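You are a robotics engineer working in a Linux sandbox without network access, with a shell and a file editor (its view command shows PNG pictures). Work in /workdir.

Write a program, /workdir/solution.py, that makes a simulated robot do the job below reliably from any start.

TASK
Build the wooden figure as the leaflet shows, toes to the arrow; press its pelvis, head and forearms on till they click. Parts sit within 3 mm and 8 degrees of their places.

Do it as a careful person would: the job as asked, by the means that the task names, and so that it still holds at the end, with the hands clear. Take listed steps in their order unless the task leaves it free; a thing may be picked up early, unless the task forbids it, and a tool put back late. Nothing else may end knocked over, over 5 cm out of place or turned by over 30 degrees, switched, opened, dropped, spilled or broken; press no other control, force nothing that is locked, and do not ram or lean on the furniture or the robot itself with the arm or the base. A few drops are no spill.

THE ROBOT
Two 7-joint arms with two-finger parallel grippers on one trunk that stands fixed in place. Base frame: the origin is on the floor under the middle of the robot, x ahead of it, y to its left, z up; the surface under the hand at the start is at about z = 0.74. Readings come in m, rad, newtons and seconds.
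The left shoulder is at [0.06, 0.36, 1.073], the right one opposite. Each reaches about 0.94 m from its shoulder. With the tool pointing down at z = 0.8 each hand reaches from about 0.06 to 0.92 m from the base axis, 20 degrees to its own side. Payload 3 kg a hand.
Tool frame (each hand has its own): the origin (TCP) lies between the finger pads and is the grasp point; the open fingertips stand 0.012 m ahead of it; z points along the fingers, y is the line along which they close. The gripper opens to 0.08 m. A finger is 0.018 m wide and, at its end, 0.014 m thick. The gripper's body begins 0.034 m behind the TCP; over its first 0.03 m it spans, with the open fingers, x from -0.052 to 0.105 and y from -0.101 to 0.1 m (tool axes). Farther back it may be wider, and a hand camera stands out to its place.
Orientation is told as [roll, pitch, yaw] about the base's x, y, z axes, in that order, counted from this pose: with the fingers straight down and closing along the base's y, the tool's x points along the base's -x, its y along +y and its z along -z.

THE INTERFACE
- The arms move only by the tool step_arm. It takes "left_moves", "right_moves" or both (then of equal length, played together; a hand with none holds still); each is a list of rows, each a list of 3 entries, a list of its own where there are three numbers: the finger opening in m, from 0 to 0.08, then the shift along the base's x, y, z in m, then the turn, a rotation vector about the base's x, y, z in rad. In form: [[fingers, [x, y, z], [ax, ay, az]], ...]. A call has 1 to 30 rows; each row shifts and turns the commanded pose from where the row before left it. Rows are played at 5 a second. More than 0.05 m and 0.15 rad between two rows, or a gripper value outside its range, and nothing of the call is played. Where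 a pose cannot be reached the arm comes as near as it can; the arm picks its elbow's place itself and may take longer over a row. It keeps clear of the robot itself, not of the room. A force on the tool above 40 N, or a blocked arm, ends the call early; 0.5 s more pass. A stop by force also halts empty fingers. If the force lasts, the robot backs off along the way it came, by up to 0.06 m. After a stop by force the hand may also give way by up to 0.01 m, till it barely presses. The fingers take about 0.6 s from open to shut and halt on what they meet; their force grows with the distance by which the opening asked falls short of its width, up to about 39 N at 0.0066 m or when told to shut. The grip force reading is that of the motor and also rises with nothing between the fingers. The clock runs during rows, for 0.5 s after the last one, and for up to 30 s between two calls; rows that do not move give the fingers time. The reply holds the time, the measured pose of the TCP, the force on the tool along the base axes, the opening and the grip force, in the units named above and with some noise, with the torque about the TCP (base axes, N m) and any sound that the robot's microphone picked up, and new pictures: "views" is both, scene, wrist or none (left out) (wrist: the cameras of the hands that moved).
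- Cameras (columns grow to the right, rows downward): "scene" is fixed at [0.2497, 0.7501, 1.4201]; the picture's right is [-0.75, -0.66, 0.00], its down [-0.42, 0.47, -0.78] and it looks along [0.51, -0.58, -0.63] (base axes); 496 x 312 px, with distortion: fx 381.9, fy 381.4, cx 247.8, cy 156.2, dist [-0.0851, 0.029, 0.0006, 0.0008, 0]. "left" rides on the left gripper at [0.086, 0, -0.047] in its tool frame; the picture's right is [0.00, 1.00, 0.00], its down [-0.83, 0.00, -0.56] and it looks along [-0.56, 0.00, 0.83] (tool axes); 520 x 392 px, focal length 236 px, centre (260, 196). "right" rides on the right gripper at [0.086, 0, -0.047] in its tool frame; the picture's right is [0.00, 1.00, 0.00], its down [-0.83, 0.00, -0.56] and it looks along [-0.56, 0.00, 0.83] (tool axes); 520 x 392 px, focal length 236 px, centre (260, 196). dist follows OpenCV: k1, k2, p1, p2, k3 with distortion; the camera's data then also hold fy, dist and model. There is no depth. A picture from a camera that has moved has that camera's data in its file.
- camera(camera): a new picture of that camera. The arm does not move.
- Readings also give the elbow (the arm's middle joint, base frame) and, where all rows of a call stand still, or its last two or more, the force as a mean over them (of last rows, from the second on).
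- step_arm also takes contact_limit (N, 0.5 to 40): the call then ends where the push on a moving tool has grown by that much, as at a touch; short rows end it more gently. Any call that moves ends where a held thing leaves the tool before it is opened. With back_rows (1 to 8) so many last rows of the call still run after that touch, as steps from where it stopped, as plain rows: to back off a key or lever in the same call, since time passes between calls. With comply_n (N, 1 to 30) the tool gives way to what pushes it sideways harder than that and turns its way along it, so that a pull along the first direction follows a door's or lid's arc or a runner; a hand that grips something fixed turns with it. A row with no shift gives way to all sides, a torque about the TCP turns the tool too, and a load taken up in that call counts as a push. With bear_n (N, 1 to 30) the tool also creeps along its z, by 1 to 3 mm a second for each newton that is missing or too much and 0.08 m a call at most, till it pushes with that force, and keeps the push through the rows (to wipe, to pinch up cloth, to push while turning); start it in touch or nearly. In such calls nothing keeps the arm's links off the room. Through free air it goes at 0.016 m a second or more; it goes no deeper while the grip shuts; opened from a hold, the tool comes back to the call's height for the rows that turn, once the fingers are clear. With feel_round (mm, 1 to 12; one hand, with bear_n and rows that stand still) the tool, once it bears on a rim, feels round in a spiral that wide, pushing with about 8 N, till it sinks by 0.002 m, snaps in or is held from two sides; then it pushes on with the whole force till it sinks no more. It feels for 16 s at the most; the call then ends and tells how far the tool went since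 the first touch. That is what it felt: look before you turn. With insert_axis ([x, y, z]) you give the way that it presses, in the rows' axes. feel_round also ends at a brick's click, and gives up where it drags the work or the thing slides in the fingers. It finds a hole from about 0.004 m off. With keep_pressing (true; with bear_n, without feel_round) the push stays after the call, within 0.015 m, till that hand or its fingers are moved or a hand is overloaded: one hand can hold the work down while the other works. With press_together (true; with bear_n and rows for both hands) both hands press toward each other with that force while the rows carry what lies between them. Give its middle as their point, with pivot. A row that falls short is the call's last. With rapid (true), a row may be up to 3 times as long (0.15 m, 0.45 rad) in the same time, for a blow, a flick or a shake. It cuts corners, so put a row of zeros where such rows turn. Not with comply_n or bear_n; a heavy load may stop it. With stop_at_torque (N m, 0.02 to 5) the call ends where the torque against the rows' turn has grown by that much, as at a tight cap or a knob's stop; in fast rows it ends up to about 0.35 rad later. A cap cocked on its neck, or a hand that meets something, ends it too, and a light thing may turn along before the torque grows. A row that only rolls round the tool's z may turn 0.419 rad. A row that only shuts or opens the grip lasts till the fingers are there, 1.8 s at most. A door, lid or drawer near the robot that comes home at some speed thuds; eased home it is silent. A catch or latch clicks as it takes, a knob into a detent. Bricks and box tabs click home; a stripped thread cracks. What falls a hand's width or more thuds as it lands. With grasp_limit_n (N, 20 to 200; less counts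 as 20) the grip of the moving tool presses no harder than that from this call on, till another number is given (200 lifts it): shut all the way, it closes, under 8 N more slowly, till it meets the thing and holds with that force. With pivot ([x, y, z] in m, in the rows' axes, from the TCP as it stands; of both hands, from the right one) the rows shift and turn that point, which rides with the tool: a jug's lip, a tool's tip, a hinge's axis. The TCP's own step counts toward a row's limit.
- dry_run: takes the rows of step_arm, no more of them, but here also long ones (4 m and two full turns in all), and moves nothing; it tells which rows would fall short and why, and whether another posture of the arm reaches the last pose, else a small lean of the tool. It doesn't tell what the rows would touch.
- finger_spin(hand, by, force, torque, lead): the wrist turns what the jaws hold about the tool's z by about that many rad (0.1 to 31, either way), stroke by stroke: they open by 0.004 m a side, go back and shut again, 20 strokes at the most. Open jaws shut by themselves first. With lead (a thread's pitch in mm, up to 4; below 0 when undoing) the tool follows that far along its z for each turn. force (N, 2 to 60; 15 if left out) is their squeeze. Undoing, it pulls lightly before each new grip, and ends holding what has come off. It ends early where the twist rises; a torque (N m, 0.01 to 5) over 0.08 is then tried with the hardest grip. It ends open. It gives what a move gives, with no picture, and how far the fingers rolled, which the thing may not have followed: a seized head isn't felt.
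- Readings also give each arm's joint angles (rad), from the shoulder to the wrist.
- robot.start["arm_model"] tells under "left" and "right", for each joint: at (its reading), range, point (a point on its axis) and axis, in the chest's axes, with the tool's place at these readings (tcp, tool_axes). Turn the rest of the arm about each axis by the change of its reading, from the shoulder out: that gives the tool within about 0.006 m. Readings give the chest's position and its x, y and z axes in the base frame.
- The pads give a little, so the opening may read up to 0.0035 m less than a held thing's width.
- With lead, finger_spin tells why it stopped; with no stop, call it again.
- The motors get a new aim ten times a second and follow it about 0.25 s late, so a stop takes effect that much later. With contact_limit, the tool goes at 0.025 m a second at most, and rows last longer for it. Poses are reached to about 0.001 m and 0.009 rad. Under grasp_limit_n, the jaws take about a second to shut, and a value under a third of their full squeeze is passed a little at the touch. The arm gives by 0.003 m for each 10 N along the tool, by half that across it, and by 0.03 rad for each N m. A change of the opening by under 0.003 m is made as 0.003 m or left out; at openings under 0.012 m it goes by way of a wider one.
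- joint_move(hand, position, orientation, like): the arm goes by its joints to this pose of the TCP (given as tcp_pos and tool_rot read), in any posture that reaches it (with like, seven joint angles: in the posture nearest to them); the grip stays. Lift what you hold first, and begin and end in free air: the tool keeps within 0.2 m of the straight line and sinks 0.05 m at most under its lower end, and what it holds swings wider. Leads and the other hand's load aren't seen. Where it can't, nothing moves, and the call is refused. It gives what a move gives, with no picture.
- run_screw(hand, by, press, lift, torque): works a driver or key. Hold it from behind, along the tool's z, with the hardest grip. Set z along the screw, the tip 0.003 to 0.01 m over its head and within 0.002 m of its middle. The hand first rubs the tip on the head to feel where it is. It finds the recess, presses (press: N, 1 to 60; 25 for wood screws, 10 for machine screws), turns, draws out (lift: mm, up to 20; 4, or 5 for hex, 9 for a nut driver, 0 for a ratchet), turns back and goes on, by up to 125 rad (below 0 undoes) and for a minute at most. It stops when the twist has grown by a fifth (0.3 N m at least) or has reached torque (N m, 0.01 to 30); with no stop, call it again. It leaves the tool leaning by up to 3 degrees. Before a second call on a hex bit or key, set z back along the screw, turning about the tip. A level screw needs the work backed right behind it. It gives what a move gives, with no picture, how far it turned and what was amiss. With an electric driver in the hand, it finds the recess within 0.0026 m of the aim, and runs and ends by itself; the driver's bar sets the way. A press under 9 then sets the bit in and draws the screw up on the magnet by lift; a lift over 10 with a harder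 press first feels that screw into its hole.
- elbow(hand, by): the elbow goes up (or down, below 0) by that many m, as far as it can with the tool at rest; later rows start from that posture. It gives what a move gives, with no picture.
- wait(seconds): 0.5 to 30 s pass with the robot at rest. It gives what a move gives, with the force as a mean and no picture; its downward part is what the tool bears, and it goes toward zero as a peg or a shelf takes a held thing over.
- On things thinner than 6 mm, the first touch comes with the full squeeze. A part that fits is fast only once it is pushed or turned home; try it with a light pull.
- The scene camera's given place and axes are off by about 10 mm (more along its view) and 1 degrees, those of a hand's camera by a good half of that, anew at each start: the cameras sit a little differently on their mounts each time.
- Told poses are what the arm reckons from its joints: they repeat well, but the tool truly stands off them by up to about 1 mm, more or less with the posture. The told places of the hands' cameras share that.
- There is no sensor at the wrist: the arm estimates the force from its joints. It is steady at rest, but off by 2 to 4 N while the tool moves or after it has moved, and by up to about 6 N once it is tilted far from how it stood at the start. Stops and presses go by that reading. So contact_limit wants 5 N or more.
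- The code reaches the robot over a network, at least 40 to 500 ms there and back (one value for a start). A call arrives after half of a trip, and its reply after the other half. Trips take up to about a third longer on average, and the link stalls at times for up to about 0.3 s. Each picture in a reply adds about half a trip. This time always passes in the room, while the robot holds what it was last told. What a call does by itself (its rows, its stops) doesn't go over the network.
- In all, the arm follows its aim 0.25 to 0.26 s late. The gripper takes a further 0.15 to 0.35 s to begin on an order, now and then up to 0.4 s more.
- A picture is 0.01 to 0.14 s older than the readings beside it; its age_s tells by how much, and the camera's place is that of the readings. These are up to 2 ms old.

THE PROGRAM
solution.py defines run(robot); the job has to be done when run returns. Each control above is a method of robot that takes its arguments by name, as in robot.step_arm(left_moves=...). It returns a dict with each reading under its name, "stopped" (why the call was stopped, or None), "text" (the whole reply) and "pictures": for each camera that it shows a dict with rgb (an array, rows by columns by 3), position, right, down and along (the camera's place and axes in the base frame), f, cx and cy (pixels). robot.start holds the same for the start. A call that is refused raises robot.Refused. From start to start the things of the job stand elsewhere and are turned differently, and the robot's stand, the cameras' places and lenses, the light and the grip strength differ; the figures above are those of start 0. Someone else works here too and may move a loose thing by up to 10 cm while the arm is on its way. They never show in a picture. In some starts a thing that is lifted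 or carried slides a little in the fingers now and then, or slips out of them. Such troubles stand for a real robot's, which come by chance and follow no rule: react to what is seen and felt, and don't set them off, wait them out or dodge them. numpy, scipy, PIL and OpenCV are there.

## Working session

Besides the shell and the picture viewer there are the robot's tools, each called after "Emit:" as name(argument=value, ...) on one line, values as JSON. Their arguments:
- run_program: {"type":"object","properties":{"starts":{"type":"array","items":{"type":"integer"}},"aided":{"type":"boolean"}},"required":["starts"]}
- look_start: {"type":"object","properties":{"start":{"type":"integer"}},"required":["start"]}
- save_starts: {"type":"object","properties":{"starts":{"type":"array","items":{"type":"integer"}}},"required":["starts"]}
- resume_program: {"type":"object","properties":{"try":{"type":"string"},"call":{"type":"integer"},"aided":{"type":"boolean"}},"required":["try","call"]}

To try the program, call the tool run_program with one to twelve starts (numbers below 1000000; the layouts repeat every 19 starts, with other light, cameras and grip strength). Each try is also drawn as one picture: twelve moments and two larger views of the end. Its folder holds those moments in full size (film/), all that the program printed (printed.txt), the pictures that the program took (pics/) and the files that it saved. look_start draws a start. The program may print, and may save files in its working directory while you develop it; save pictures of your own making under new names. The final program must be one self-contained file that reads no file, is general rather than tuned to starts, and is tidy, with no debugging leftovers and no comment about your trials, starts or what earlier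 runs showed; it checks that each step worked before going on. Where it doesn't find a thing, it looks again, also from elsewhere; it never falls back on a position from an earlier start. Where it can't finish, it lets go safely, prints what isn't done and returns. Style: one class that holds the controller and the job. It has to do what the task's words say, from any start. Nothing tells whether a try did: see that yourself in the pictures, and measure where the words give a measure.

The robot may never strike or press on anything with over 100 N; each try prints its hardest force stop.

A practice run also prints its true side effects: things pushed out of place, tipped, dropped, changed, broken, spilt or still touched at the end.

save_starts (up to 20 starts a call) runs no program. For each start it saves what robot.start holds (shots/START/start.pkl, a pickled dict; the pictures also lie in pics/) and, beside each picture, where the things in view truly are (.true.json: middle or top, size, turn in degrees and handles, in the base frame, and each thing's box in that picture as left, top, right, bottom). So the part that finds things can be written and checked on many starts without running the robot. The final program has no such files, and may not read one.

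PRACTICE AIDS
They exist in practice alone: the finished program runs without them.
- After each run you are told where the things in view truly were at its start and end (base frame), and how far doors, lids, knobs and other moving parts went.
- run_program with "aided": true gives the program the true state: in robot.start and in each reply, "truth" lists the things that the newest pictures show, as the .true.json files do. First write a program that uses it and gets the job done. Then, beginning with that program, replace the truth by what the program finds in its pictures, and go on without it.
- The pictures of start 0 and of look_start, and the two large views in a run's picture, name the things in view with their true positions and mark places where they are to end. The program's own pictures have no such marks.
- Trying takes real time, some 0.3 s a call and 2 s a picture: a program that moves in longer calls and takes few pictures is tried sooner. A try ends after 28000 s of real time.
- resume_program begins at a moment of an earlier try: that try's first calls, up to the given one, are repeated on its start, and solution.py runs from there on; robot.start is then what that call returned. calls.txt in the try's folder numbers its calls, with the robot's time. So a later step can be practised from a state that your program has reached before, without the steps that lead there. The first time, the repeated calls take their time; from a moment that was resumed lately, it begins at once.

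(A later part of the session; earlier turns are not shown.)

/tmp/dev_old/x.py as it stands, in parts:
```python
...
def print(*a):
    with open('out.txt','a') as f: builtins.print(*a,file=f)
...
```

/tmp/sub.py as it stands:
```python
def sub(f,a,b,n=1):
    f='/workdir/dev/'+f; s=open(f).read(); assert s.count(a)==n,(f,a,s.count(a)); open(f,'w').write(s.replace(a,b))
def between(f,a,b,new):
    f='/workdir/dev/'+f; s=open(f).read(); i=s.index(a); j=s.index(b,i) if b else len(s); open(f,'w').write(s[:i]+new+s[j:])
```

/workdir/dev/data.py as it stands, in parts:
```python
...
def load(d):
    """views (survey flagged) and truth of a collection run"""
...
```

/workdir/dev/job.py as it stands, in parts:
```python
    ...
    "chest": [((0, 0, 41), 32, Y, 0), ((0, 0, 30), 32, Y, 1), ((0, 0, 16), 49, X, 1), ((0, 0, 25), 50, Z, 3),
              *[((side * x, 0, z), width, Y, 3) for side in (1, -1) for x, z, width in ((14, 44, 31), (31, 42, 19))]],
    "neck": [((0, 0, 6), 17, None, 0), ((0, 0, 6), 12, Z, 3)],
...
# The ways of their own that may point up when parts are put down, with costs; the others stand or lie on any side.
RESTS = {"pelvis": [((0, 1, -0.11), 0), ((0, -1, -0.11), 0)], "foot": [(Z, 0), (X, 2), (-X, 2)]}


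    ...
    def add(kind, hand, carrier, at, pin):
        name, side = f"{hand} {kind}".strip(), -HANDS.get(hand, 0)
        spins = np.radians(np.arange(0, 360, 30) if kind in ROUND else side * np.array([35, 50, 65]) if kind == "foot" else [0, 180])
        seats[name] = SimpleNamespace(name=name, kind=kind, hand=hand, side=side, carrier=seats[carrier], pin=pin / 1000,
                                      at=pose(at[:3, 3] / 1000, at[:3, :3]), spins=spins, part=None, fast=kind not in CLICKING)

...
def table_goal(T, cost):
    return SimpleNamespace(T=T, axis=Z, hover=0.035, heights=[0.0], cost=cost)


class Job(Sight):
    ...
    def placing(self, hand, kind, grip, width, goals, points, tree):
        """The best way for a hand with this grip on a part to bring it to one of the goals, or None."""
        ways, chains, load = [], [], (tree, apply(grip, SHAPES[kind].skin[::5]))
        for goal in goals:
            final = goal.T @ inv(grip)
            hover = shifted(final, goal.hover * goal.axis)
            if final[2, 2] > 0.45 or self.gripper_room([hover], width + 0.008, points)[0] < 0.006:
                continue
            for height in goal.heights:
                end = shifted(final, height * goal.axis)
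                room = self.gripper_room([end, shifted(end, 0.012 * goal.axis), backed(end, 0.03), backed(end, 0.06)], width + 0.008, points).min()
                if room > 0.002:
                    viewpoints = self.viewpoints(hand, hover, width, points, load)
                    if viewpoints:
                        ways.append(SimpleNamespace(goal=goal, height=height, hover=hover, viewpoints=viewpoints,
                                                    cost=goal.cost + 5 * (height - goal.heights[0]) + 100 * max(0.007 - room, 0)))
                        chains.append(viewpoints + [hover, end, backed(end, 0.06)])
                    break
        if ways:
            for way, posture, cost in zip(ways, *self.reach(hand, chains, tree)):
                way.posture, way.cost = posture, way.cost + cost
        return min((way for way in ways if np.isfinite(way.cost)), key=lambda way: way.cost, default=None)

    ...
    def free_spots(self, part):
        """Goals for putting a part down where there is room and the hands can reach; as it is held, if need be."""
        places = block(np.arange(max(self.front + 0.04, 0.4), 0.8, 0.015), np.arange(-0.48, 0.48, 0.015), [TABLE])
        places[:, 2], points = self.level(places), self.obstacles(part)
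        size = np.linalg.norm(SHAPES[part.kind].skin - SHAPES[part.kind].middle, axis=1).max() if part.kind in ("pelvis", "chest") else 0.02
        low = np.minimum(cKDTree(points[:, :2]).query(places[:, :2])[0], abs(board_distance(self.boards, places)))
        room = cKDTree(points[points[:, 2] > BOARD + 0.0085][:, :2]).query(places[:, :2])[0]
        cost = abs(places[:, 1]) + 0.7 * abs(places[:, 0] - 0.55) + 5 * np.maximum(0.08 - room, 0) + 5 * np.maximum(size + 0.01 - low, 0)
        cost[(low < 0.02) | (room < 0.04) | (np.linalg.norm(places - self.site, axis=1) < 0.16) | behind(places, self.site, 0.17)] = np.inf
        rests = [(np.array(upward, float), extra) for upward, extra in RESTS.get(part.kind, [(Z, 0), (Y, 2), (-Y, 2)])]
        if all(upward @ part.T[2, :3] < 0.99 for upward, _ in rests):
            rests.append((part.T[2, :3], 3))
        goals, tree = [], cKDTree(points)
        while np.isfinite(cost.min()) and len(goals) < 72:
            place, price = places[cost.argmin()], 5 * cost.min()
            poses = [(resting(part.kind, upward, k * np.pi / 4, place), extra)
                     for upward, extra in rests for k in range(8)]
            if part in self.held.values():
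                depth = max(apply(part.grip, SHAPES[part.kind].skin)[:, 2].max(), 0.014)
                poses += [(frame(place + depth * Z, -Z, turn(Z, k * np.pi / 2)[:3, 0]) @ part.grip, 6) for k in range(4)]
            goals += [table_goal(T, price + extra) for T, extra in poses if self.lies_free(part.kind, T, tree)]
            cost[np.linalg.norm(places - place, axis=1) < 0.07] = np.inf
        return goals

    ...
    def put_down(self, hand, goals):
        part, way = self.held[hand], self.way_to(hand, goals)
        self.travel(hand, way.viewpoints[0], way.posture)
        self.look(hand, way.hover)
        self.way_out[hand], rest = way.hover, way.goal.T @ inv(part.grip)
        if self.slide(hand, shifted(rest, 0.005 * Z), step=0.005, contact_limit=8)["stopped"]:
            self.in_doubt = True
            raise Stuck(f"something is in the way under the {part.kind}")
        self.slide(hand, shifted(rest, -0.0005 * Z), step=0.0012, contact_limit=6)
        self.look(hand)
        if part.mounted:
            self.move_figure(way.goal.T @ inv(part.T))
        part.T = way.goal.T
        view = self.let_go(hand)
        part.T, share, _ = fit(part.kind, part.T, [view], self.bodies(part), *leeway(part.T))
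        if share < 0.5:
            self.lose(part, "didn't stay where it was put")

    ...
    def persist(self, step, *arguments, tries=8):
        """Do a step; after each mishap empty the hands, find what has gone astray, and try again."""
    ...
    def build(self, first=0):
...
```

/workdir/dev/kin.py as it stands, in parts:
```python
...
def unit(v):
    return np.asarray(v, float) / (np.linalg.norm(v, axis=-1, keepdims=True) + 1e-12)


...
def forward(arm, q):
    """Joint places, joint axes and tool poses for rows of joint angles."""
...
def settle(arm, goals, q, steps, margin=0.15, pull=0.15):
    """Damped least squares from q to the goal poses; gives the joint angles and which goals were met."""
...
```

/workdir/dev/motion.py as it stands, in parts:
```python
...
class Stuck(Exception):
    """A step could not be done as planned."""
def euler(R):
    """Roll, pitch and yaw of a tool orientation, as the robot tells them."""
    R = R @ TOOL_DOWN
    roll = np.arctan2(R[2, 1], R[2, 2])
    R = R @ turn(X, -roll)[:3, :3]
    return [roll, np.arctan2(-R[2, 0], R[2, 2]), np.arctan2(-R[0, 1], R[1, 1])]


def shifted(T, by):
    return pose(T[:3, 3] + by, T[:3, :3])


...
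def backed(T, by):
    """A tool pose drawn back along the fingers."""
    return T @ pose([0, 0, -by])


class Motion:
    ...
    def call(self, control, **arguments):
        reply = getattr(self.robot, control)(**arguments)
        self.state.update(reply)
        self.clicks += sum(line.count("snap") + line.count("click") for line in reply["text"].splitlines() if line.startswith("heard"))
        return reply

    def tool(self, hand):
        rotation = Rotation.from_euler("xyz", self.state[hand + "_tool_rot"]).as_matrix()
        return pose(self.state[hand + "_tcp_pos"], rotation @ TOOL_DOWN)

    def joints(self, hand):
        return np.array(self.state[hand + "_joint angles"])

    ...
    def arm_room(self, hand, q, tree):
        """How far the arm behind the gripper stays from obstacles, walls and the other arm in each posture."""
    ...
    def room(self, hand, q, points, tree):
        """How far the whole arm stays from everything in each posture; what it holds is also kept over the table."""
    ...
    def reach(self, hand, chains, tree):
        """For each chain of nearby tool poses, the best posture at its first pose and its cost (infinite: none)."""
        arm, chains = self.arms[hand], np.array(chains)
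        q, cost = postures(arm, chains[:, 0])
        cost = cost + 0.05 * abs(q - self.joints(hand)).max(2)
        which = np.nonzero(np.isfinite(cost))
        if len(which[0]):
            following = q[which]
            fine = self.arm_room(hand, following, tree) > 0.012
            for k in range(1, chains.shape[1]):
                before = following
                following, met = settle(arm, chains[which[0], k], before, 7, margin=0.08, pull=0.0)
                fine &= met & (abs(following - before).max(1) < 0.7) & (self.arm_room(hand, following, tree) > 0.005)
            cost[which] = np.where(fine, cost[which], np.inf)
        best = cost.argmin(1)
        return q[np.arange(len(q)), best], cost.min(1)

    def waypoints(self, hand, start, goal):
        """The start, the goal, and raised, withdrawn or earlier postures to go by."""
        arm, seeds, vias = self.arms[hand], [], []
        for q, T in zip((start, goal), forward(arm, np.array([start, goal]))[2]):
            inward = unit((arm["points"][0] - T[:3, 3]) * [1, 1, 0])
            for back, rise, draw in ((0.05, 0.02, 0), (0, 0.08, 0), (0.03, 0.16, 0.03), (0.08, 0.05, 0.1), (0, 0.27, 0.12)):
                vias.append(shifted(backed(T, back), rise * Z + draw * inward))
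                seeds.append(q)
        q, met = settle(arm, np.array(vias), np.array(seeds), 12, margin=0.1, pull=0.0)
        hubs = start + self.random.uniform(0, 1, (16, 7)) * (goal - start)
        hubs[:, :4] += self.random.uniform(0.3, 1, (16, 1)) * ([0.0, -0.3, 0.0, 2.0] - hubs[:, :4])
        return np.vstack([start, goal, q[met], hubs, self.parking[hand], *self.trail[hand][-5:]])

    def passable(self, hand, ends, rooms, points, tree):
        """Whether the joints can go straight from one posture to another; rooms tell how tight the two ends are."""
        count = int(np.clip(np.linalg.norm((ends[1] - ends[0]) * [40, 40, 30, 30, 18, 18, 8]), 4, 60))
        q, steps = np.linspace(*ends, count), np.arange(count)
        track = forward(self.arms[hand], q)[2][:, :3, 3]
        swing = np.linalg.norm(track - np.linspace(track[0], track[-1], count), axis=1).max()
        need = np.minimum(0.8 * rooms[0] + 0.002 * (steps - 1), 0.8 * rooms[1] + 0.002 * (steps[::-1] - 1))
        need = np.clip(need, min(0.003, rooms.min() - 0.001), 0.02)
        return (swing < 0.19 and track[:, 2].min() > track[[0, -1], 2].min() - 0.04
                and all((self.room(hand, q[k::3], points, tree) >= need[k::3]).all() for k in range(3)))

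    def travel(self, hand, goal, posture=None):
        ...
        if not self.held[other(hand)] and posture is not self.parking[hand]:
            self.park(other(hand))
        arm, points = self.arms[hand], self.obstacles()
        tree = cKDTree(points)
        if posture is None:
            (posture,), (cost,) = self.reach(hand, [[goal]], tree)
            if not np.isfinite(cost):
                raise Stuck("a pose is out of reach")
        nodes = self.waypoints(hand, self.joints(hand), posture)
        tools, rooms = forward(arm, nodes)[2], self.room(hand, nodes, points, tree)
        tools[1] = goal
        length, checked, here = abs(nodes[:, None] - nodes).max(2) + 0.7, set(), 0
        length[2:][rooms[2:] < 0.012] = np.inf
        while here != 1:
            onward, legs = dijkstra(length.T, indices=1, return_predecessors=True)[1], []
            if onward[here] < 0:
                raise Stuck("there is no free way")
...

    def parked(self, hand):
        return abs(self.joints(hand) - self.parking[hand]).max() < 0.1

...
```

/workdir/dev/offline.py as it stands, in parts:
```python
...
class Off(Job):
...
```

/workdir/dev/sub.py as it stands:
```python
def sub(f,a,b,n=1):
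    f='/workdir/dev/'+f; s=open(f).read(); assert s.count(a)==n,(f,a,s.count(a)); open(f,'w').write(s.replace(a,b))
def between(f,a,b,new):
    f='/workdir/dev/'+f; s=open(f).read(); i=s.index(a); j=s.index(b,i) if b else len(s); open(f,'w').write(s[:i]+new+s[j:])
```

```bash
cd /workdir/dev; cat offline.py offall.sh o.sh net.py; cat label.py label2.py train.py data.py; cat vw.py
```

```text
"""kinematic dry run of the whole job on stored scenes: offline.py 'layouts' [jitter seed]"""
import sys,pickle,time,os,glob,traceback
import job,sight
from job import *
np.set_printoptions(precision=2,suppress=True,linewidth=200)
def make_scenes():
    import data; from collect import unpack
    for d in data.RUNS:
        n=int(d.split('start')[1])%19; f=f'/workdir/scenes/{n}.pkl'
        if os.path.exists(f): continue
        old=not os.path.exists(d+'/data.pkl'); st=pickle.load(open(d+('/log.pkl' if old else '/data.pkl'),'rb'))[0]
        st={k:v for k,v in st.items() if k not in('pictures','truth')}
        V=[v for v in data.load(d)[0] if v.survey]; data.seg(V,'/workdir/dev/net.pkl'); j=Job(SimpleNamespace(start=st)); j.map_table(V)
        print(n,[p.kind for p in j.parts if p.T is None],[p.kind for p in j.standing() if p.T[2,2]<0.95],np.round([j.front,j.back,j.end],2),flush=True)
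        pickle.dump({'start':st,'T':[p.T for p in j.parts],**{k:getattr(j,k) for k in('boards','fixtures','front','back','end')}},open(f,'wb'))
class Off(Job):
    def __init__(s,sc,verbose):
        super().__init__(SimpleNamespace(start=sc['start'],Refused=KeyError)); s.n=0; s.out=[]; s.verbose=verbose; s.expect=0
        for k in('boards','fixtures','front','back','end'): setattr(s,k,sc[k])
        for p,T in zip(s.parts,sc['T']): p.T=T
    def say(s,*a):
        s.out.append(' '.join(map(str,a)))
        if s.verbose: print(*a,flush=True)
    def put(s,h,T,q):
        q,met=settle(s.arms[h],T[None],np.array(q)[None],10,margin=0.03,pull=0.0)
        if not met[0]: s.say('!unreach',h)
        s.state.update({h+'_tcp_pos':T[:3,3],h+'_tool_rot':euler(T[:3,:3]),h+'_joint angles':q[0]})
    def call(s,c,**a):
        s.n+=1
        if c=='joint_move': s.put(a['hand'],pose(a['position'],Rotation.from_euler('xyz',a['orientation']).as_matrix()@TOOL_DOWN),a['like'])
        for h in HANDS:
            if h+'_moves' in a:
                T=s.tool(h); assert len(a[h+'_moves'])<=30
                for w,d,r in a[h+'_moves']:
                    assert np.linalg.norm(d)<=0.05 and np.linalg.norm(r)<=0.15
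                    T=pose(T[:3,3]+d,Rotation.from_rotvec(r).as_matrix()@T[:3,:3])
                s.put(h,T,s.joints(h)); s.state[h+'_grip_width']=w or (s.held[h].width if s.held[h] else s.expect)
        return {'stopped':None,'text':''}
    def look(s,h,*g,**k): return s.slide(h,*g) if g else s.fingers(h,s.opening[h],1)
    def recognise(s,*a): pass
    def measure_mounted(s,*a): pass
    def sits(s,*a): return True
    def explore(s): pass
    def search(s): s.in_doubt=False
    def press(s,hand,seat): seat.fast=True
    def foot_angle(s,seat):
        s.views_of(apply(home_of(seat),[0,-0.01,0.008]),2,0.9); return seat.side*gap(home_of(seat),seat.part.T)[1][2]
    def nudge(s,seat,a,b): super().nudge(seat,a,b); seat.part.T=home_of(seat)@turn(Z,seat.side*b)
    def grip(s,p):
        s.expect=p.grasp.width
        if s.verbose: print(f'{s.n} grip {p.part.kind} {p.hand} {p.part.T[:3,3]} w{s.expect} tilt{np.degrees(np.arccos(-p.grasp.tool[2,2].clip(-1,1))):.0f} cost{p.cost:.1f}',flush=True)
        super().grip(p)
    def put_down(s,h,g):
        if s.held[h] is s.base: s.say('B')
        super().put_down(h,g)
    def set_aside(s,p):
        r=super().set_aside(p); s.say('+' if r else 'NO',p.kind); return r
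def main():
    job.fit=lambda k,T,*a,**kw:(T,1,100)
    for n in eval(sys.argv[1]):
        o=Off(pickle.load(open(f'/workdir/scenes/{n}.pkl','rb')),'-v' in sys.argv); t=time.time()
        Stuck.__init__=lambda self,*a:(Exception.__init__(self,*a),o.say('!!',*a))[0]
        o.persist=lambda step,*a:Job.persist(o,step,*a,tries=2)
        try: o.build(); r='ok'
        except Stuck: r='FAIL '+o.steps()[o.step][0]
        print(n,r,o.n,f'{time.time()-t:.0f}s site{o.site[:2]}','; '.join(o.out)[:400],flush=True)
if __name__=='__main__':
    os.makedirs('/workdir/scenes',exist_ok=True)
    make_scenes() if sys.argv[1]=='make' else main()
#!/bin/bash
export OPENBLAS_NUM_THREADS=1; cd /workdir/dev
L=${1:-list(range(19))}
timeout 560 python3 offline.py "($L)[0::2]" $2 > /tmp/o0 2>&1 & timeout 560 python3 offline.py "($L)[1::2]" $2 > /tmp/o1 2>&1; wait; cat /tmp/o0 /tmp/o1 | sort -n | cut -c1-260
#!/bin/bash
# o.sh RUN [from-pattern] [lines]
f=$(ls -d /workdir/runs/$1*|head -1)/out.txt
awk "/${2:-.}/,0" $f | grep -v "  v[0-9]* grip " | sed 's/stopped in row/row/; s/ hand): the force on the too*l*/)/; s/ step_arm//; s/ \[\] / /; s/  */ /g' | cut -c1-170 | head -${3:-70}
import pickle, numpy as np, train
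P=pickle.load(open('/workdir/dev/net.pkl','rb'))
def segment(rgb):
    p=train.segment(P,rgb); p[1]+=p[2]; return (p*255).clip(0,255).astype(np.uint8)
from data import *
IGN=255
def hull_mask(v,pts,m,grow=0):
    px,d=project(v,pts)
    if d.min()<0.006:
        if d.max()<0.006: return
        px=px[d>=0.006]
    h=cv2.convexHull(np.clip((px+0.5)*2-0.5,-4000,4000).astype(np.float32))
    h=np.round(h*8).astype(np.int32); cv2.fillConvexPoly(m,h,1,shift=3); cv2.polylines(m,[h],True,1,2+2*grow,shift=3)
def render(v,bodies,ignore=(),boards=()):
    """2x label map; ignore = point sets whose hulls are don't-care"""
    m=np.zeros((784,1040),np.uint8); lab=m.copy()
    for k,T in bodies:
        for p in SHAPES[k].pieces: hull_mask(v,apply(T,p.corners),m)
    B=[(SHAPES[k].pieces,T) for k,T in bodies]+[(v.fingers,v.tool)]
    for y0 in range(0,784,196):
      for x0 in range(0,1040,260):
        r,c=np.nonzero(m[y0:y0+196,x0:x0+260]); r+=y0; c+=x0
        if len(r):
            mat,_,_=cast(v,(np.column_stack([c,r])+0.5)/2-0.5,B); lab[r,c]=np.where(mat==FINGER,IGN,mat)
    f=np.zeros_like(m)
    for p in v.fingers: hull_mask(v,apply(v.tool,p.corners),f)
    g=np.zeros_like(m)
    for pts in ignore: hull_mask(v,pts,g)
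    lab[(g>0)&(lab==0)]=IGN; lab[(g>0)&(lab>=DISC)]=IGN
    g[:]=0
    for pts in boards: hull_mask(v,pts,g)
    if g.any():
        L=np.log(cv2.GaussianBlur(v.rgb.astype(np.float32),(0,0),0.7)[...,0]+12); med=cv2.medianBlur(np.clip(L*45,0,255).astype(np.uint8),21)/45
        odd=cv2.dilate((abs(L-med)>0.2).astype(np.uint8),np.ones((3,3)))
        near=cv2.dilate(((lab>0)&(lab<IGN)).astype(np.uint8),np.ones((13,13)))
        lab[(g>0)&(lab==0)&(near==0)&(cv2.resize(odd,None,fx=2,fy=2,interpolation=0)>0)]=IGN
    return lab
def board_box(t,inset=0.008):
    s=np.array(t['size'])/2-inset
    return apply(pose([*t['centre'][:2],0])@turn(Z,np.radians(t['yaw'])),block([-s[0],s[0]],[-s[1],s[1]],[0.748,0.757]))
def spots(v,bodies):
    out=[]
    for k,T in bodies:
        P=SHAPES[k].pieces
        for p in ([P[0],P[1],P[4],P[5]] if k=='base' else [P[0]]+[p for p in P if p.material==STEEL]):
            px,d=project(v,apply(T,p.centre))
            if d>0.03 and in_picture(v,px): out.append([*px,p.radius*v.f/d,d])
    return np.array(out).reshape(-1,4)
def save(name,items):
    os.makedirs('/workdir/lab',exist_ok=True)
    np.save(f'/workdir/lab/{name}_rgb.npy',np.array([i[0] for i in items])); np.save(f'/workdir/lab/{name}_lab.npy',np.array([i[1] for i in items]))
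    pickle.dump([i[2] for i in items],open(f'/workdir/lab/{name}_spots.pkl','wb'))
def find_boards(V):
    xs,ys=np.arange(0.25,1.1,0.002),np.arange(-0.7,0.7,0.002); G=block(xs,ys,[0.748]).reshape(len(xs),-1,3); n=np.zeros(G.shape[:2]); k=n.copy()
    for v in V:
        px,d=project(v,G); t,b,_=colours(v.rgb); ok=(d>0)&(np.linalg.norm(G-v.T[:3,3],axis=2)<0.55)
        n+=ok*sample((t|b).astype(np.uint8),px); k+=ok*sample(b.astype(np.uint8),px)
    m=cv2.morphologyEx(((k>0.5*n)&(k>1)).astype(np.uint8),cv2.MORPH_OPEN,np.ones((5,5))); out=[]
    for c in cv2.findContours(m,cv2.RETR_EXTERNAL,1)[0]:
        if cv2.contourArea(c)*4>12000:
            p=cv2.boxPoints(cv2.minAreaRect(c)); out.append(np.column_stack([0.25+0.002*p[:,1],-0.7+0.002*p[:,0]]))
    return out
def prism(p,z0,z1,inset=0.0):
    p=p-unit(p-p.mean(0))*inset
    return np.vstack([np.column_stack([p,np.full(4,z)]) for z in (z0,z1)])
if __name__=='__main__':
    for d in RUNS[int(sys.argv[1])::2]:
        t0=time.time(); V,tr=load(d); known=[t for t in tr if t['name'] in NAMES]
        B=[truth_pose(t) for t in known if t['tilt']<5]
        ign=[ball(np.array(t['centre'])*1000,max(t['size'])*500+4)/1000 for t in known if t['tilt']>=5]
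        ign=[np.column_stack([p[:,:2],np.clip(p[:,2],0.74,0.782)]) for p in ign]
        bs=find_boards([v for v in V if v.survey]); boards=[prism(p,0.748,0.757,0.012) for p in bs]
        nf=sum(k=='forearm' for k,_ in B); print(d,nf,[(p.mean(0).round(3).tolist(),(1000*np.linalg.norm(np.diff(p[:3],axis=0),axis=1)).round().tolist()) for p in bs],[t['centre'][:2] for t in known if 'forearm' in t['name']])
        items=[]
        for v in V:
            lab=render(v,B,ign,boards)
            if nf<2:
                p=min(bs,key=lambda p:p[:,1].mean()); g=np.zeros_like(lab); hull_mask(v,prism(p,0.748,0.822,0.02),g)
                lab[(g>0)&(lab==0)&(cv2.resize(cv2.erode(colours(v.rgb)[1].astype(np.uint8),np.ones((3,3))),None,fx=2,fy=2,interpolation=0)==0)]=IGN
            items.append((v.rgb,lab,spots(v,B)))
        save(os.path.basename(d),items)
from label import *
BAD=[]
def relabel(v,B,boards,pegs,held=None):
    """per-view refined labels; badly fitting bodies become don't-care"""
    keep=[];ign=[]
    for i,(k,T) in enumerate(B):
        px,dp=project(v,apply(T,SHAPES[k].skin[::5]))
        if not (in_picture(v,px,-5)&(dp>0)).any(): continue
        O=[(SHAPES[a].pieces,b) for j,(a,b) in enumerate(B) if j!=i]
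        Tv,sh,n=fit(k,T,[v],O,[0.0005,0.0005,0.0001],[0.001,0.001,0.002],axes=v.T[:3,:3],search=0.002)
        if k in('base','pelvis','chest','upper arm') and n>12:
            p,nn,m=outline(v,SHAPES[k].pieces,Tv,O); ok=(m==WOOD)|(m==DISC)|(m==PRINT); n=ok.sum()
            if n>12:
                px,dp=project(v,apply(Tv,p[ok])); off,cl=find_edges(v,px,nn[ok],m[ok],3.0); sh=((cl>0)&(abs(off)<1.2+0.0007*v.f/dp)).mean()
        if n>12 and sh<0.6: ign.append((k,T)); BAD.append((k,round(np.linalg.norm(v.T[:3,3]-T[:3,3]),1)))
        keep.append((k,Tv))
    lab=render(v,keep,[],boards); g=np.zeros_like(lab)
    for k,T in ign:
        for p in SHAPES[k].pieces:
            if k!='base' or p.material==STEEL: hull_mask(v,apply(T,p.centre+(p.corners-p.centre)+0.002*unit(p.corners-p.centre)),g,3)
    lab[g>0]=IGN
    return lab,len(ign),len(keep)
if __name__=='__main__':
    for d in RUNS[int(sys.argv[2])::2]:
        V,tr=load(d); seg(V,sys.argv[1]); B=pickle.load(open(d+'/bodies.pkl','rb'))
        boards=[apply(T,block([0.008-h[0],h[0]-0.008],[0.008-h[1],h[1]-0.008],[0,0.009])) for T,h in find_scenery([v for v in V if v.survey])[1]]
        R=[relabel(v,B,boards,[]) for v in V]; print(d[-2:],len(B),sum(r[1] for r in R),sum(r[2] for r in R),flush=True)
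        save(os.path.basename(d),[(v.rgb,r[0],spots(v,B)) for v,r in zip(V,R)])
    import collections; print(collections.Counter(BAD).most_common(25))
import numpy as np, cv2, glob, pickle, sys, time, os
cv2.setNumThreads(1)
LAYERS=[('-',3,10),('-',10,10),('v',10,14),('-',14,14),('v',14,20),('v',20,20),('v',20,20),('^',20,20),('^',20,14),('^',14,10),('^',10,10),('-',10,6)]
F=np.float32
def features(rgb):
    L=np.log(rgb.astype(F)+8); return np.stack([1.5*(L[...,1]-4.4),5*(L[...,0]-L[...,1])-1,3*(L[...,1]-L[...,2])-1])
def cols(x):
    C,B,H,W=x.shape; p=np.zeros((C,B,H+2,W+2),F); p[:,:,1:-1,1:-1]=x; c=np.empty((9,C,B,H,W),F)
    for k in range(9): c[k]=p[:,:,k//3:k//3+H,k%3:k%3+W]
    return c.reshape(9*C,-1)
def pool(x): x=x[:,:,::2]+x[:,:,1::2]; return (x[...,::2]+x[...,1::2])
def up(x): return x.repeat(2,3).repeat(2,2)
def forward(P,x,keep=None):
    skips=[]
    for i,((op,ci,co),(W,b)) in enumerate(zip(LAYERS,P)):
        if op=='v': skips.append(x); x=pool(x)*F(0.25)
        if op=='^': x=up(x)+skips.pop()
        c=cols(x); y=W@c; y+=b[:,None]; x=y.reshape(co,*x.shape[1:])
        if i<len(P)-1: x=np.maximum(x,F(0.1)*x)
        if keep is not None: keep.append((c,x))
    return x
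def backward(P,keep,g):
    G=[None]*len(P); skips=[]
    for i in range(len(P)-1,-1,-1):
        op,ci,co=LAYERS[i]; c,y=keep[i]; W=P[i][0]
        if i<len(P)-1: g=g*((y>0)*F(0.9)+F(0.1))
        gf=g.reshape(co,-1); G[i]=((c@gf.T).T,gf.sum(1))
        if i==0: break
        g=(W.reshape(co,9,ci)[:,::-1].transpose(2,1,0).reshape(ci,9*co)@cols(g)).reshape(ci,*g.shape[1:])
        if op=='^': skips.append(g); g=pool(g)
        if op=='v': g=up(g*F(0.25))+skips.pop()
    return G
def softmax(z): e=np.exp(z-z.max(0)); return e/e.sum(0)
def segment(P,rgb):
    x=features(cv2.copyMakeBorder(rgb,0,8,0,8,cv2.BORDER_REFLECT))[:,None]
    return softmax(forward(P,x))[:,0,:392,:520]
S=96
class Data:
    def __init__(s,names,seed):
        s.rng=np.random.default_rng(seed); s.items=[]
        for n in names:
            R=np.load(n+'_rgb.npy',mmap_mode='r'); L=np.load(n+'_lab.npy',mmap_mode='r'); sp=pickle.load(open(n+'_spots.pkl','rb'))
            s.items+=[(np.asarray(R[i]),np.asarray(L[i]),sp[i]) for i in range(len(R))]
        s.spots=np.array([[i,*p] for i,it in enumerate(s.items) for p in it[2]])
        w=1/np.maximum(s.spots[:,4],0.1)**2; s.cum=np.cumsum(w/w.sum()); s.hard=[]
    def crop(s):
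        r=s.rng; u=r.random()
        if u<0.68: i,x,y,rad,d=s.spots[min(np.searchsorted(s.cum,r.random()),len(s.cum)-1)]; c=np.array([x,y])+r.normal(0,10+0.45*rad,2)
        elif u<0.82 and s.hard: i,*c=s.hard[r.integers(len(s.hard))]; c=np.array(c)+r.normal(0,12,2)
        else: i=r.integers(len(s.items)); c=r.uniform([30,30],[490,362])
        rgb,lab,_=s.items[int(i)]; c=np.clip(c,20,[500,372])
        if r.random()<0.5: k=1; a=r.integers(4)*np.pi/2; c=np.floor(c)+0.5
        else: k=np.exp(r.uniform(-0.4,0.2)); a=r.uniform(0,6.283)
        A=k*np.array([[np.cos(a),-np.sin(a)],[np.sin(a),np.cos(a)]])*[r.choice([-1,1]),1]
        im=cv2.warpAffine(rgb,np.column_stack([A,c-A@np.full(2,(S-1)/2)]),(S,S),flags=cv2.INTER_CUBIC|cv2.WARP_INVERSE_MAP,borderMode=cv2.BORDER_REFLECT).astype(F)
        lb=cv2.warpAffine(lab,np.column_stack([A,2*c+0.5-A@np.full(2,(2*S-1)/2)]),(2*S,2*S),flags=cv2.INTER_NEAREST|cv2.WARP_INVERSE_MAP,borderValue=255)
        if r.random()<0.3: im=cv2.GaussianBlur(im,(0,0),r.uniform(0.3,0.9))
        elif r.random()<0.15: im=im+r.uniform(0,0.7)*(im-cv2.GaussianBlur(im,(0,0),1))
        im=np.maximum(im,0)/F(128); im=im**F(np.exp(r.normal(0,0.08)))*(128*np.exp(r.normal(0,0.2)+r.normal(0,0.035,3))).astype(F)
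        g=im.mean(2,keepdims=True); im=g+(im-g)*F(np.exp(r.normal(0,0.06)))
        if r.random()<0.5: im+=r.standard_normal((S,S,1),F)*F(r.uniform(0,3))+r.standard_normal((S,S,3),F)*F(r.uniform(0,2))
        t=np.stack([cv2.resize((lb==m).astype(F),(S,S),interpolation=cv2.INTER_AREA) for m in range(6)])
        ok=t.sum(0)>0.99; top=t.argmax(0).astype(np.uint8); K=np.ones((5,5),np.uint8)
        edge=cv2.dilate(top,K)!=cv2.erode(top,K)
        w=ok*(0.6+1.5*edge+2*cv2.dilate((t[2]+t[3]>0.2).astype(np.uint8),K))
        return features(np.clip(im,0,255)),t,w.astype(F),(i,A,c)
def quant(P):
    out=[]
    for W,b in P:
        s=np.maximum(abs(W).max(1,keepdims=True),1e-4)/31; s=s.astype(np.float16).astype(F); out.append(((np.round(W/s)*s).astype(F),b))
    return out
if __name__=='__main__':
    out,steps,lr0,init=sys.argv[1],int(sys.argv[2]),float(sys.argv[3]),sys.argv[4]
    names=[n[:-8] for n in sorted(glob.glob('/workdir/lab/*_rgb.npy')) if 'start44' not in n and 'start27' not in n]
    D=Data(names,int(time.time())); print(len(D.items),len(D.spots),flush=True); rng=np.random.default_rng(0)
    P=pickle.load(open(init,'rb')) if init!='-' else [((rng.standard_normal((co,9*ci))*np.sqrt((1.0 if op=='^' or co==6 else 2)/(9*ci))).astype(F),np.zeros(co,F)) for op,ci,co in LAYERS]
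    P=[[W.copy(),b.copy()] for W,b in P]; M=[[0*a for a in p] for p in P]; Q=[[0*a for a in p] for p in P]; run=0; t0=time.time(); B=6; norm=None
    for step in range(1,steps+1):
        G=[[0*a for a in p] for p in P]; Pq=quant(P) if step>0.8*steps else P
        for _ in range(B):
            x,t,w,(i,A,c)=D.crop(); keep=[]; p=softmax(forward(Pq,x[:,None],keep))[:,0]
            l=w*(t*np.log((t+1e-6)/(p+1e-6))).sum(0); run+=l.mean()/B
            bad=cv2.blur(l,(7,7))
            if bad.max()>1.2 and step>500:
                yy,xx=np.unravel_index(bad.argmax(),bad.shape); D.hard.append((i,*(c+A@(np.array([xx,yy])-(S-1)/2)))); D.hard=D.hard[-3000:]
            for a,g in zip(G,backward(Pq,keep,((p-t)*w/F(S*S*B))[:,None])): a[0]+=g[0]; a[1]+=g[1]
        n=np.sqrt(sum((a**2).sum() for g in G for a in g)); norm=n if norm is None else 0.98*norm+0.02*min(n,3*norm); k=F(min(1,2*norm/n))
        lr=lr0*min(step/200,1)*(0.01+0.99*min(1,(1-step/steps)/0.7))
        for p,g,m,q in zip(P,G,M,Q):
            for j in range(2):
                m[j]=0.9*m[j]+F(0.1)*k*g[j]; q[j]=0.99*q[j]+F(0.01)*(k*g[j])**2
                p[j]-=(F(lr)*(m[j]/F(1-0.9**step)/(np.sqrt(q[j]/F(1-0.99**step))+F(1e-8))+(F(0.03)*p[j] if j==0 else 0))).astype(F)
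        if step%500==0: print(step,round(run/500,4),int(time.time()-t0),flush=True); run=0; pickle.dump(P,open(out,'wb'))
    pickle.dump(quant(P),open(out,'wb'))
from find import *
from collect import unpack,NAMES
import pickle,glob,os,sys,time
np.set_printoptions(precision=2,suppress=True,linewidth=200)
def mkview(r,hand,err=np.zeros(6)):
    p=r['pictures'][hand]; told=told_camera(p)
    v=SimpleNamespace(side=hand,rgb=p['rgb'],told=told,T=nudged(told,err),f=p['f'],centre=np.array([p['cx'],p['cy']])-0.5,
        tool=pose(r[hand+'_tcp_pos'],Rotation.from_euler('xyz',r[hand+'_tool_rot']).as_matrix()@TOOL_DOWN),fingers=finger_pieces(r[hand+'_grip_width'])); v.hand=[(v.fingers,v.tool)]; return v
def load(d):
    """views (survey flagged) and truth of a collection run"""
    old=not os.path.exists(d+'/data.pkl')
    L=pickle.load(open(d+('/log.pkl' if old else '/data.pkl'),'rb'))
    if not old: L=[unpack(r) for r in L]
    V=[mkview(r,h) for r in L[1:] for h in r['pictures']]
    ns=16 if old else 12 if '009_' in d else 14 if '010_' in d else 16
    for i,v in enumerate(V): v.survey=i<ns
    cf=d+'/cal.pkl'
    if not os.path.exists(cf):
        t=time.time(); c={h:calibrate([v for v in V if v.survey and v.side==h]) for h in HANDS}; pickle.dump(c,open(cf,'wb'))
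        print(d,round(time.time()-t,1),*[f'{c[h][0]*1000} {c[h][1]*1000:.2f}' for h in HANDS])
    c=pickle.load(open(cf,'rb'))
    for v in V: v.T=nudged(v.told,c[v.side][0])
    truth={}
    for r in L:
        for t in r.get('truth',[]):
            k=next((k for k in truth if k[0]==t['name'] and np.linalg.norm(np.subtract(k[1],t['centre']))<0.004),(t['name'],tuple(t['centre']))); truth[k]=t
    return V,list(truth.values())
NAMES['figure forearm']='forearm'
def truth_pose(t):
    k=NAMES[t['name']]; R=turn(Z,np.radians(t['yaw'])); c=np.array(t['centre'])
    z=TABLE+(0.008 if t['foot_top_z'][0]>0.744 else 0)
    T=pose([c[0],c[1],z])@R
    if k=='foot': T=T@pose([0,0.0125,0])
    return k,T
RUNS=sorted(glob.glob('/workdir/runs/006_*')+glob.glob('/workdir/runs/009_*')+glob.glob('/workdir/runs/010_*'))
COL=np.array([[0,0,0],[0,255,0],[255,0,0],[0,255,255],[255,0,255],[0,0,255],[255,255,0]])
def overlay(v,bodies,sc=3,box=None):
    im=v.rgb; x0,y0,x1,y1=box or (0,0,520,392)
    im=cv2.resize(im[y0:y1,x0:x1],None,fx=sc,fy=sc,interpolation=cv2.INTER_CUBIC)
    for i,(k,T) in enumerate(bodies):
        p,n,m=outline(v,SHAPES[k].pieces,T,[(SHAPES[a].pieces,b) for j,(a,b) in enumerate(bodies) if j!=i])
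        for uv,mm in zip(project(v,apply(T,p))[0],m):
            u=((uv-[x0,y0]+0.5)*sc).astype(int); cv2.rectangle(im,tuple(u-1),tuple(u),tuple(int(c) for c in COL[mm]),-1)
    return im[...,::-1]
def seg(V,net):
    import train
    P=pickle.load(open(net,'rb'))
    for v in V:
        p=train.segment(P,v.rgb); p[WOOD]+=p[HOLE]; v.maps=(p*255).clip(0,255).astype(np.uint8); v.clear=clear_mask(v)
if __name__=='__main__':
    for d in RUNS: load(d)
"""usage: vw.py RUN 'indices' [size] : crops of logged views with overlays and net maps"""
from data import *
from show import sheet
from net import segment
def views(d):
    d=d if os.path.isdir(d) else sorted(glob.glob(f'/workdir/runs/{d}*'))[0]
    f=open(d+'/views.pkl','rb'); V=[]
    while True:
        try: r=pickle.load(f)
        except EOFError: return V
        v=SimpleNamespace(**r); v.rgb=cv2.imdecode(v.png,1); v.T=nudged(v.told,v.err); v.fingers=finger_pieces(v.width); v.hand=[(v.fingers,v.tool)]; V.append(v)
def allbodies(v): return v.bodies+([(v.held[0],v.tool@v.held[1])] if v.held else [])
def mapimg(m): return np.dstack([m[STEEL]//2+m[DISC]//2,m[WOOD]-np.minimum(m[WOOD],m[HOLE])//1+0*m[0],np.maximum(m[HOLE],m[STEEL])])
if __name__=='__main__':
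    V=views(sys.argv[1]); ims=[]; r=int(sys.argv[3]) if len(sys.argv)>3 else 80; maps=len(sys.argv)>4
    for i in eval(sys.argv[2]):
        v=V[i]; c=project(v,apply(v.tool,[0,0,0.012]))[0] if r<196 else np.array([260,196])
        x0,y0=np.clip(c-r,0,np.maximum([520-2*r,392-2*r],0)).astype(int); box=(x0,y0,x0+2*r,y0+2*r); sc=400/(2*r)
        im=np.ascontiguousarray(overlay(v,allbodies(v),sc,box)); cv2.putText(im,str(i),(3,15),0,0.5,(0,0,255),1); ims.append(im)
        if maps: ims.append(cv2.resize(mapimg(segment(v.rgb))[y0:y0+2*r,x0:x0+2*r],None,fx=sc,fy=sc))
    sheet(ims,4,'/workdir/v/a.png')
```

```bash
cd /workdir/dev; export OPENBLAS_NUM_THREADS=1; python3 - <<'E'
from sub import *
sub('job.py',"for x, z, width in ((14, 44, 31), (31, 42, 19))]],","for x, z, width in ((14, 44, 31), (31, 42, 19), (45, 54, 4.6))]],")
sub('motion.py',"""            fine = self.arm_room(hand, following, tree) > 0.012
""","""            room = self.arm_room(hand, following, tree)
            fine = room > 0.012
""")
sub('motion.py',"cost[which] = np.where(fine, cost[which], np.inf)","cost[which] = np.where(fine, cost[which] + 30 * np.maximum(0.04 - room, 0), np.inf)")
between('motion.py',"    def waypoints(self","    def passable(",'''    def waypoints(self, hand, start, goal, scatter):
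        """The start, the goal, and raised, withdrawn or earlier postures to go by, strewn wider with scatter."""
        arm, seeds, vias = self.arms[hand], [], []
        for q, T in zip((start, goal), forward(arm, np.array([start, goal]))[2]):
            inward = unit((arm["points"][0] - T[:3, 3]) * [1, 1, 0])
            for back, rise, draw in [(0.05, 0.02, 0), (0, 0.08, 0), (0.03, 0.16, 0.03), (0.08, 0.05, 0.1), (0, 0.27, 0.12)] * (1 + 2 * scatter):
                vias.append(shifted(backed(T, back), rise * Z + draw * inward + self.random.normal(0, 0.025 * scatter, 3)))
                seeds.append(q + self.random.normal(0, 0.1 * scatter, 7))
        q, met = settle(arm, np.array(vias), np.array(seeds), 12, margin=0.1, pull=0.0)
        hubs = start + self.random.uniform(0, 1, (16, 7)) * (goal - start)
        hubs[:, :4] += self.random.uniform(0.3, 1, (16, 1)) * ([0.0, -0.3, 0.0, 2.0] - hubs[:, :4])
        return np.vstack([start, goal, q[met], hubs, self.parking[hand], *self.trail[hand][-5:]])

''')
between('motion.py',"        nodes = self.waypoints(hand, self.joints(hand), posture)","    def parked(",'''        if not any(self.route(hand, goal, posture, points, tree, scatter) for scatter in (0, 1, 1, 2)):
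            raise Stuck("there is no free way")

    def route(self, hand, goal, posture, points, tree, scatter):
        """Look for the shortest free chain of joint moves to a posture and follow it; tells whether there was one."""
        nodes = self.waypoints(hand, self.joints(hand), posture, scatter)
        tools, rooms = forward(self.arms[hand], nodes)[2], self.room(hand, nodes, points, tree)
        tools[1] = goal
        length, checked, here = abs(nodes[:, None] - nodes).max(2) + 0.7, set(), 0
        length[2:][rooms[2:] < 0.012] = np.inf
        while here != 1:
            onward, legs = dijkstra(length.T, indices=1, return_predecessors=True)[1], []
            if onward[here] < 0 or len(checked) > 150:
                return False
            while not legs or legs[-1][1] != 1:
                at = legs[-1][1] if legs else here
                legs.append((at, onward[at]))
            unchecked = [leg for leg in legs if leg not in checked]
            if unchecked:
                leg = unchecked[-1]
                checked.add(leg)
                if not self.passable(hand, nodes[list(leg)], rooms[list(leg)], points, tree):
                    length[leg] = np.inf
                continue
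            ahead = onward[here]
            try:
                reply = self.call("joint_move", hand=hand, position=list(tools[ahead, :3, 3]),
                                  orientation=euler(tools[ahead, :3, :3]), like=list(nodes[ahead]))
            except self.robot.Refused:
                length[here, ahead] = np.inf
                continue
            if reply["stopped"]:
                raise Stuck("the arm was stopped on its way")
            self.trail[hand].append(self.joints(hand))
            here = ahead
        return True

''')
sub('job.py',"""        if all(upward @ part.T[2, :3] < 0.99 for upward, _ in rests):
            rests.append((part.T[2, :3], 3))
""","""        if all(upward @ part.T[2, :3] < 0.99 for upward, _ in rests):
            rests.append((part.T[2, :3], 9))
        rests = [(upward, extra and extra + 3 * (upward @ part.T[2, :3] > 0.99)) for upward, extra in rests]
""")
sub('job.py',"@ part.grip, 6) for k in range(4)]","@ part.grip, 14) for k in range(4)]")
E
./offall.sh '[4,5,6,8,11,15]'
```

```text
4 ok 429 65s site[0.63 0.  ] + thigh; + shin; B; + pelvis
5 ok 446 99s site[ 0.6  -0.01] + foot; NO chest; NO chest; B; + chest; + thigh; NO foot; + shin
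6 ok 412 62s site[0.6 0. ] + upper arm; B; + head
8 FAIL put the right foot on 196 73s site[0.67 0.  ] + shin; B; + thigh; + foot; + foot; + foot; + foot; !! no foot can be taken; + foot; + foot; + foot; + foot; !! no foot can be taken
11 ok 395 62s site[0.6 0. ] B; + upper arm
15 ok 411 60s site[0.6 0. ] + foot; B; + pelvis
```

```bash
cd /workdir/dev; export OPENBLAS_NUM_THREADS=1; cat > /tmp/f8.py <<'E'
import sys; sys.path.insert(0,'/workdir/dev')
from offline import *
job.fit=lambda k,T,*a,**kw:(T,1,100)
o=Off(pickle.load(open('/workdir/scenes/8.pkl','rb')),True)
pd=o.put_down
def p2(h,g):
    p=o.held[h]; pd(h,g); print('  put',p.kind,p.T[:3,3],p.T[2,:3])
o.put_down=p2
o.persist=lambda step,*a:Job.persist(o,step,*a,tries=1)
try: o.build()
except Stuck as e: print(e)
E
python3 /tmp/f8.py 2>&1 | tail -22
```

```text
  put shin [0.53 0.09 0.74] [0. 0. 1.]
+ shin
15 grip base right [ 0.85 -0.05  0.74] w0.032 tilt15 cost0.5
B
  put base [0.67 0.   0.74] [0. 0. 1.]
30 grip foot left [0.55 0.19 0.74] w0.018 tilt0 cost0.6
54 grip thigh left [0.63 0.09 0.74] w0.024 tilt0 cost0.9
  put thigh [0.55 0.18 0.74] [0. 0. 1.]
+ thigh
81 grip foot left [0.84 0.38 0.75] w0.018 tilt0 cost13.8
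  put foot [ 0.54 -0.19  0.76] [-0.  0. -1.]
+ foot
97 grip foot right [ 0.54 -0.19  0.76] w0.018 tilt0 cost14.0
  put foot [ 0.54 -0.19  0.76] [-0.  0. -1.]
+ foot
112 grip foot right [ 0.54 -0.19  0.76] w0.018 tilt0 cost13.9
  put foot [ 0.54 -0.19  0.76] [-0.  0. -1.]
+ foot
126 grip foot right [ 0.54 -0.19  0.76] w0.018 tilt0 cost13.9
  put foot [ 0.54 -0.19  0.76] [-0.  0. -1.]
+ foot
no foot can be taken
```

```bash
cd /workdir/dev; export OPENBLAS_NUM_THREADS=1; python3 - <<'E'
from sub import *
sub('job.py',"""    return SimpleNamespace(T=T, axis=Z, hover=0.035, heights=[0.0], cost=cost)""",
"""    return SimpleNamespace(T=T, axis=Z, hover=0.035, heights=[0.0] if abs(T[2, 2]) > 0.9 else [0.0, 0.003, 0.0055], cost=cost)""")
sub('job.py',"cost=goal.cost + 5 * (height - goal.heights[0]) + 100 * max(0.007 - room, 0)))","cost=goal.cost + 0.3 * goal.heights.index(height) + 100 * max(0.007 - room, 0)))")
sub('job.py',"self.way_out[hand], rest = way.hover, way.goal.T @ inv(part.grip)","self.way_out[hand], rest = way.hover, shifted(way.goal.T @ inv(part.grip), way.height * Z)")
E
python3 /tmp/f8.py 2>&1 | sed -n 8,20p
```

```text
54 grip thigh left [0.63 0.09 0.74] w0.024 tilt0 cost0.9
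  put thigh [0.55 0.18 0.74] [0. 0. 1.]
+ thigh
81 grip foot left [0.84 0.38 0.75] w0.018 tilt0 cost13.8
  put foot [ 0.54 -0.19  0.76] [-0.  0. -1.]
+ foot
97 grip foot right [ 0.54 -0.19  0.76] w0.018 tilt0 cost14.0
  put foot [ 0.54 -0.19  0.76] [-0.  0. -1.]
+ foot
112 grip foot right [ 0.54 -0.19  0.76] w0.018 tilt0 cost13.9
  put foot [ 0.54 -0.19  0.76] [-0.  0. -1.]
+ foot
126 grip foot right [ 0.54 -0.19  0.76] w0.018 tilt0 cost13.9
```

```bash
cd /workdir/dev; export OPENBLAS_NUM_THREADS=1; python3 - <<'E'
from sub import *
sub('job.py','''"foot": [(Z, 0), (X, 2), (-X, 2)]}''','''
         "foot": [(Z, 0), (X, 2), (-X, 2), ((0.85, 0, -0.53), 4), ((-0.85, 0, -0.53), 4)]}''')
sub('job.py','((0, -1, -0.11), 0)], \n','((0, -1, -0.11), 0)],\n')
E
python3 /tmp/f8.py 2>&1 | sed -n 8,20p
```

```text
54 grip thigh left [0.63 0.09 0.74] w0.024 tilt0 cost0.9
  put thigh [0.55 0.18 0.74] [0. 0. 1.]
+ thigh
81 grip foot left [0.84 0.38 0.75] w0.045 tilt15 cost8.1
there is no free way
```

```bash
cd /workdir/dev; export OPENBLAS_NUM_THREADS=1; cat >> /tmp/f8.py <<'E'
E
cat > /tmp/g8.py <<'E'
import sys; sys.path.insert(0,'/workdir/dev')
from offline import *
job.fit=lambda k,T,*a,**kw:(T,1,100)
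o=Off(pickle.load(open(f'/workdir/scenes/{sys.argv[1]}.pkl','rb')),True)
ro=o.route
def r2(hand,goal,posture,points,tree,scatter):
    r=ro(hand,goal,posture,points,tree,scatter)
    if not r:
        q=np.array([o.joints(hand),posture]); print('FAIL',scatter,q,o.room(hand,q,points,tree)*1000,o.arm_room(hand,q,tree)*1000,goal[:3,3],o.tool(hand)[:3,3],o.held[hand] and o.held[hand].kind)
    return r
o.route=r2
o.persist=lambda step,*a:Job.persist(o,step,*a,tries=1)
try: o.build()
except Stuck as e: print(e)
E
python3 /tmp/g8.py 8 | tail -9
```

```text
FAIL 0 [[-0.11  1.05  0.06  1.15  0.26  0.92 -1.59]
 [ 1.11  0.81 -0.01  1.53 -0.76  1.21 -0.83]] [ 30.   -28.04] [178.16  75.2 ] [ 0.46 -0.17  0.84] [0.83 0.38 0.8 ] foot
FAIL 1 [[-0.11  1.05  0.06  1.15  0.26  0.92 -1.59]
 [ 1.11  0.81 -0.01  1.53 -0.76  1.21 -0.83]] [ 30.   -28.04] [178.16  75.2 ] [ 0.46 -0.17  0.84] [0.83 0.38 0.8 ] foot
FAIL 1 [[-0.11  1.05  0.06  1.15  0.26  0.92 -1.59]
 [ 1.11  0.81 -0.01  1.53 -0.76  1.21 -0.83]] [ 30.   -28.04] [178.16  75.2 ] [ 0.46 -0.17  0.84] [0.83 0.38 0.8 ] foot
FAIL 2 [[-0.11  1.05  0.06  1.15  0.26  0.92 -1.59]
 [ 1.11  0.81 -0.01  1.53 -0.76  1.21 -0.83]] [ 30.   -28.04] [178.16  75.2 ] [ 0.46 -0.17  0.84] [0.83 0.38 0.8 ] foot
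there is no free way
```

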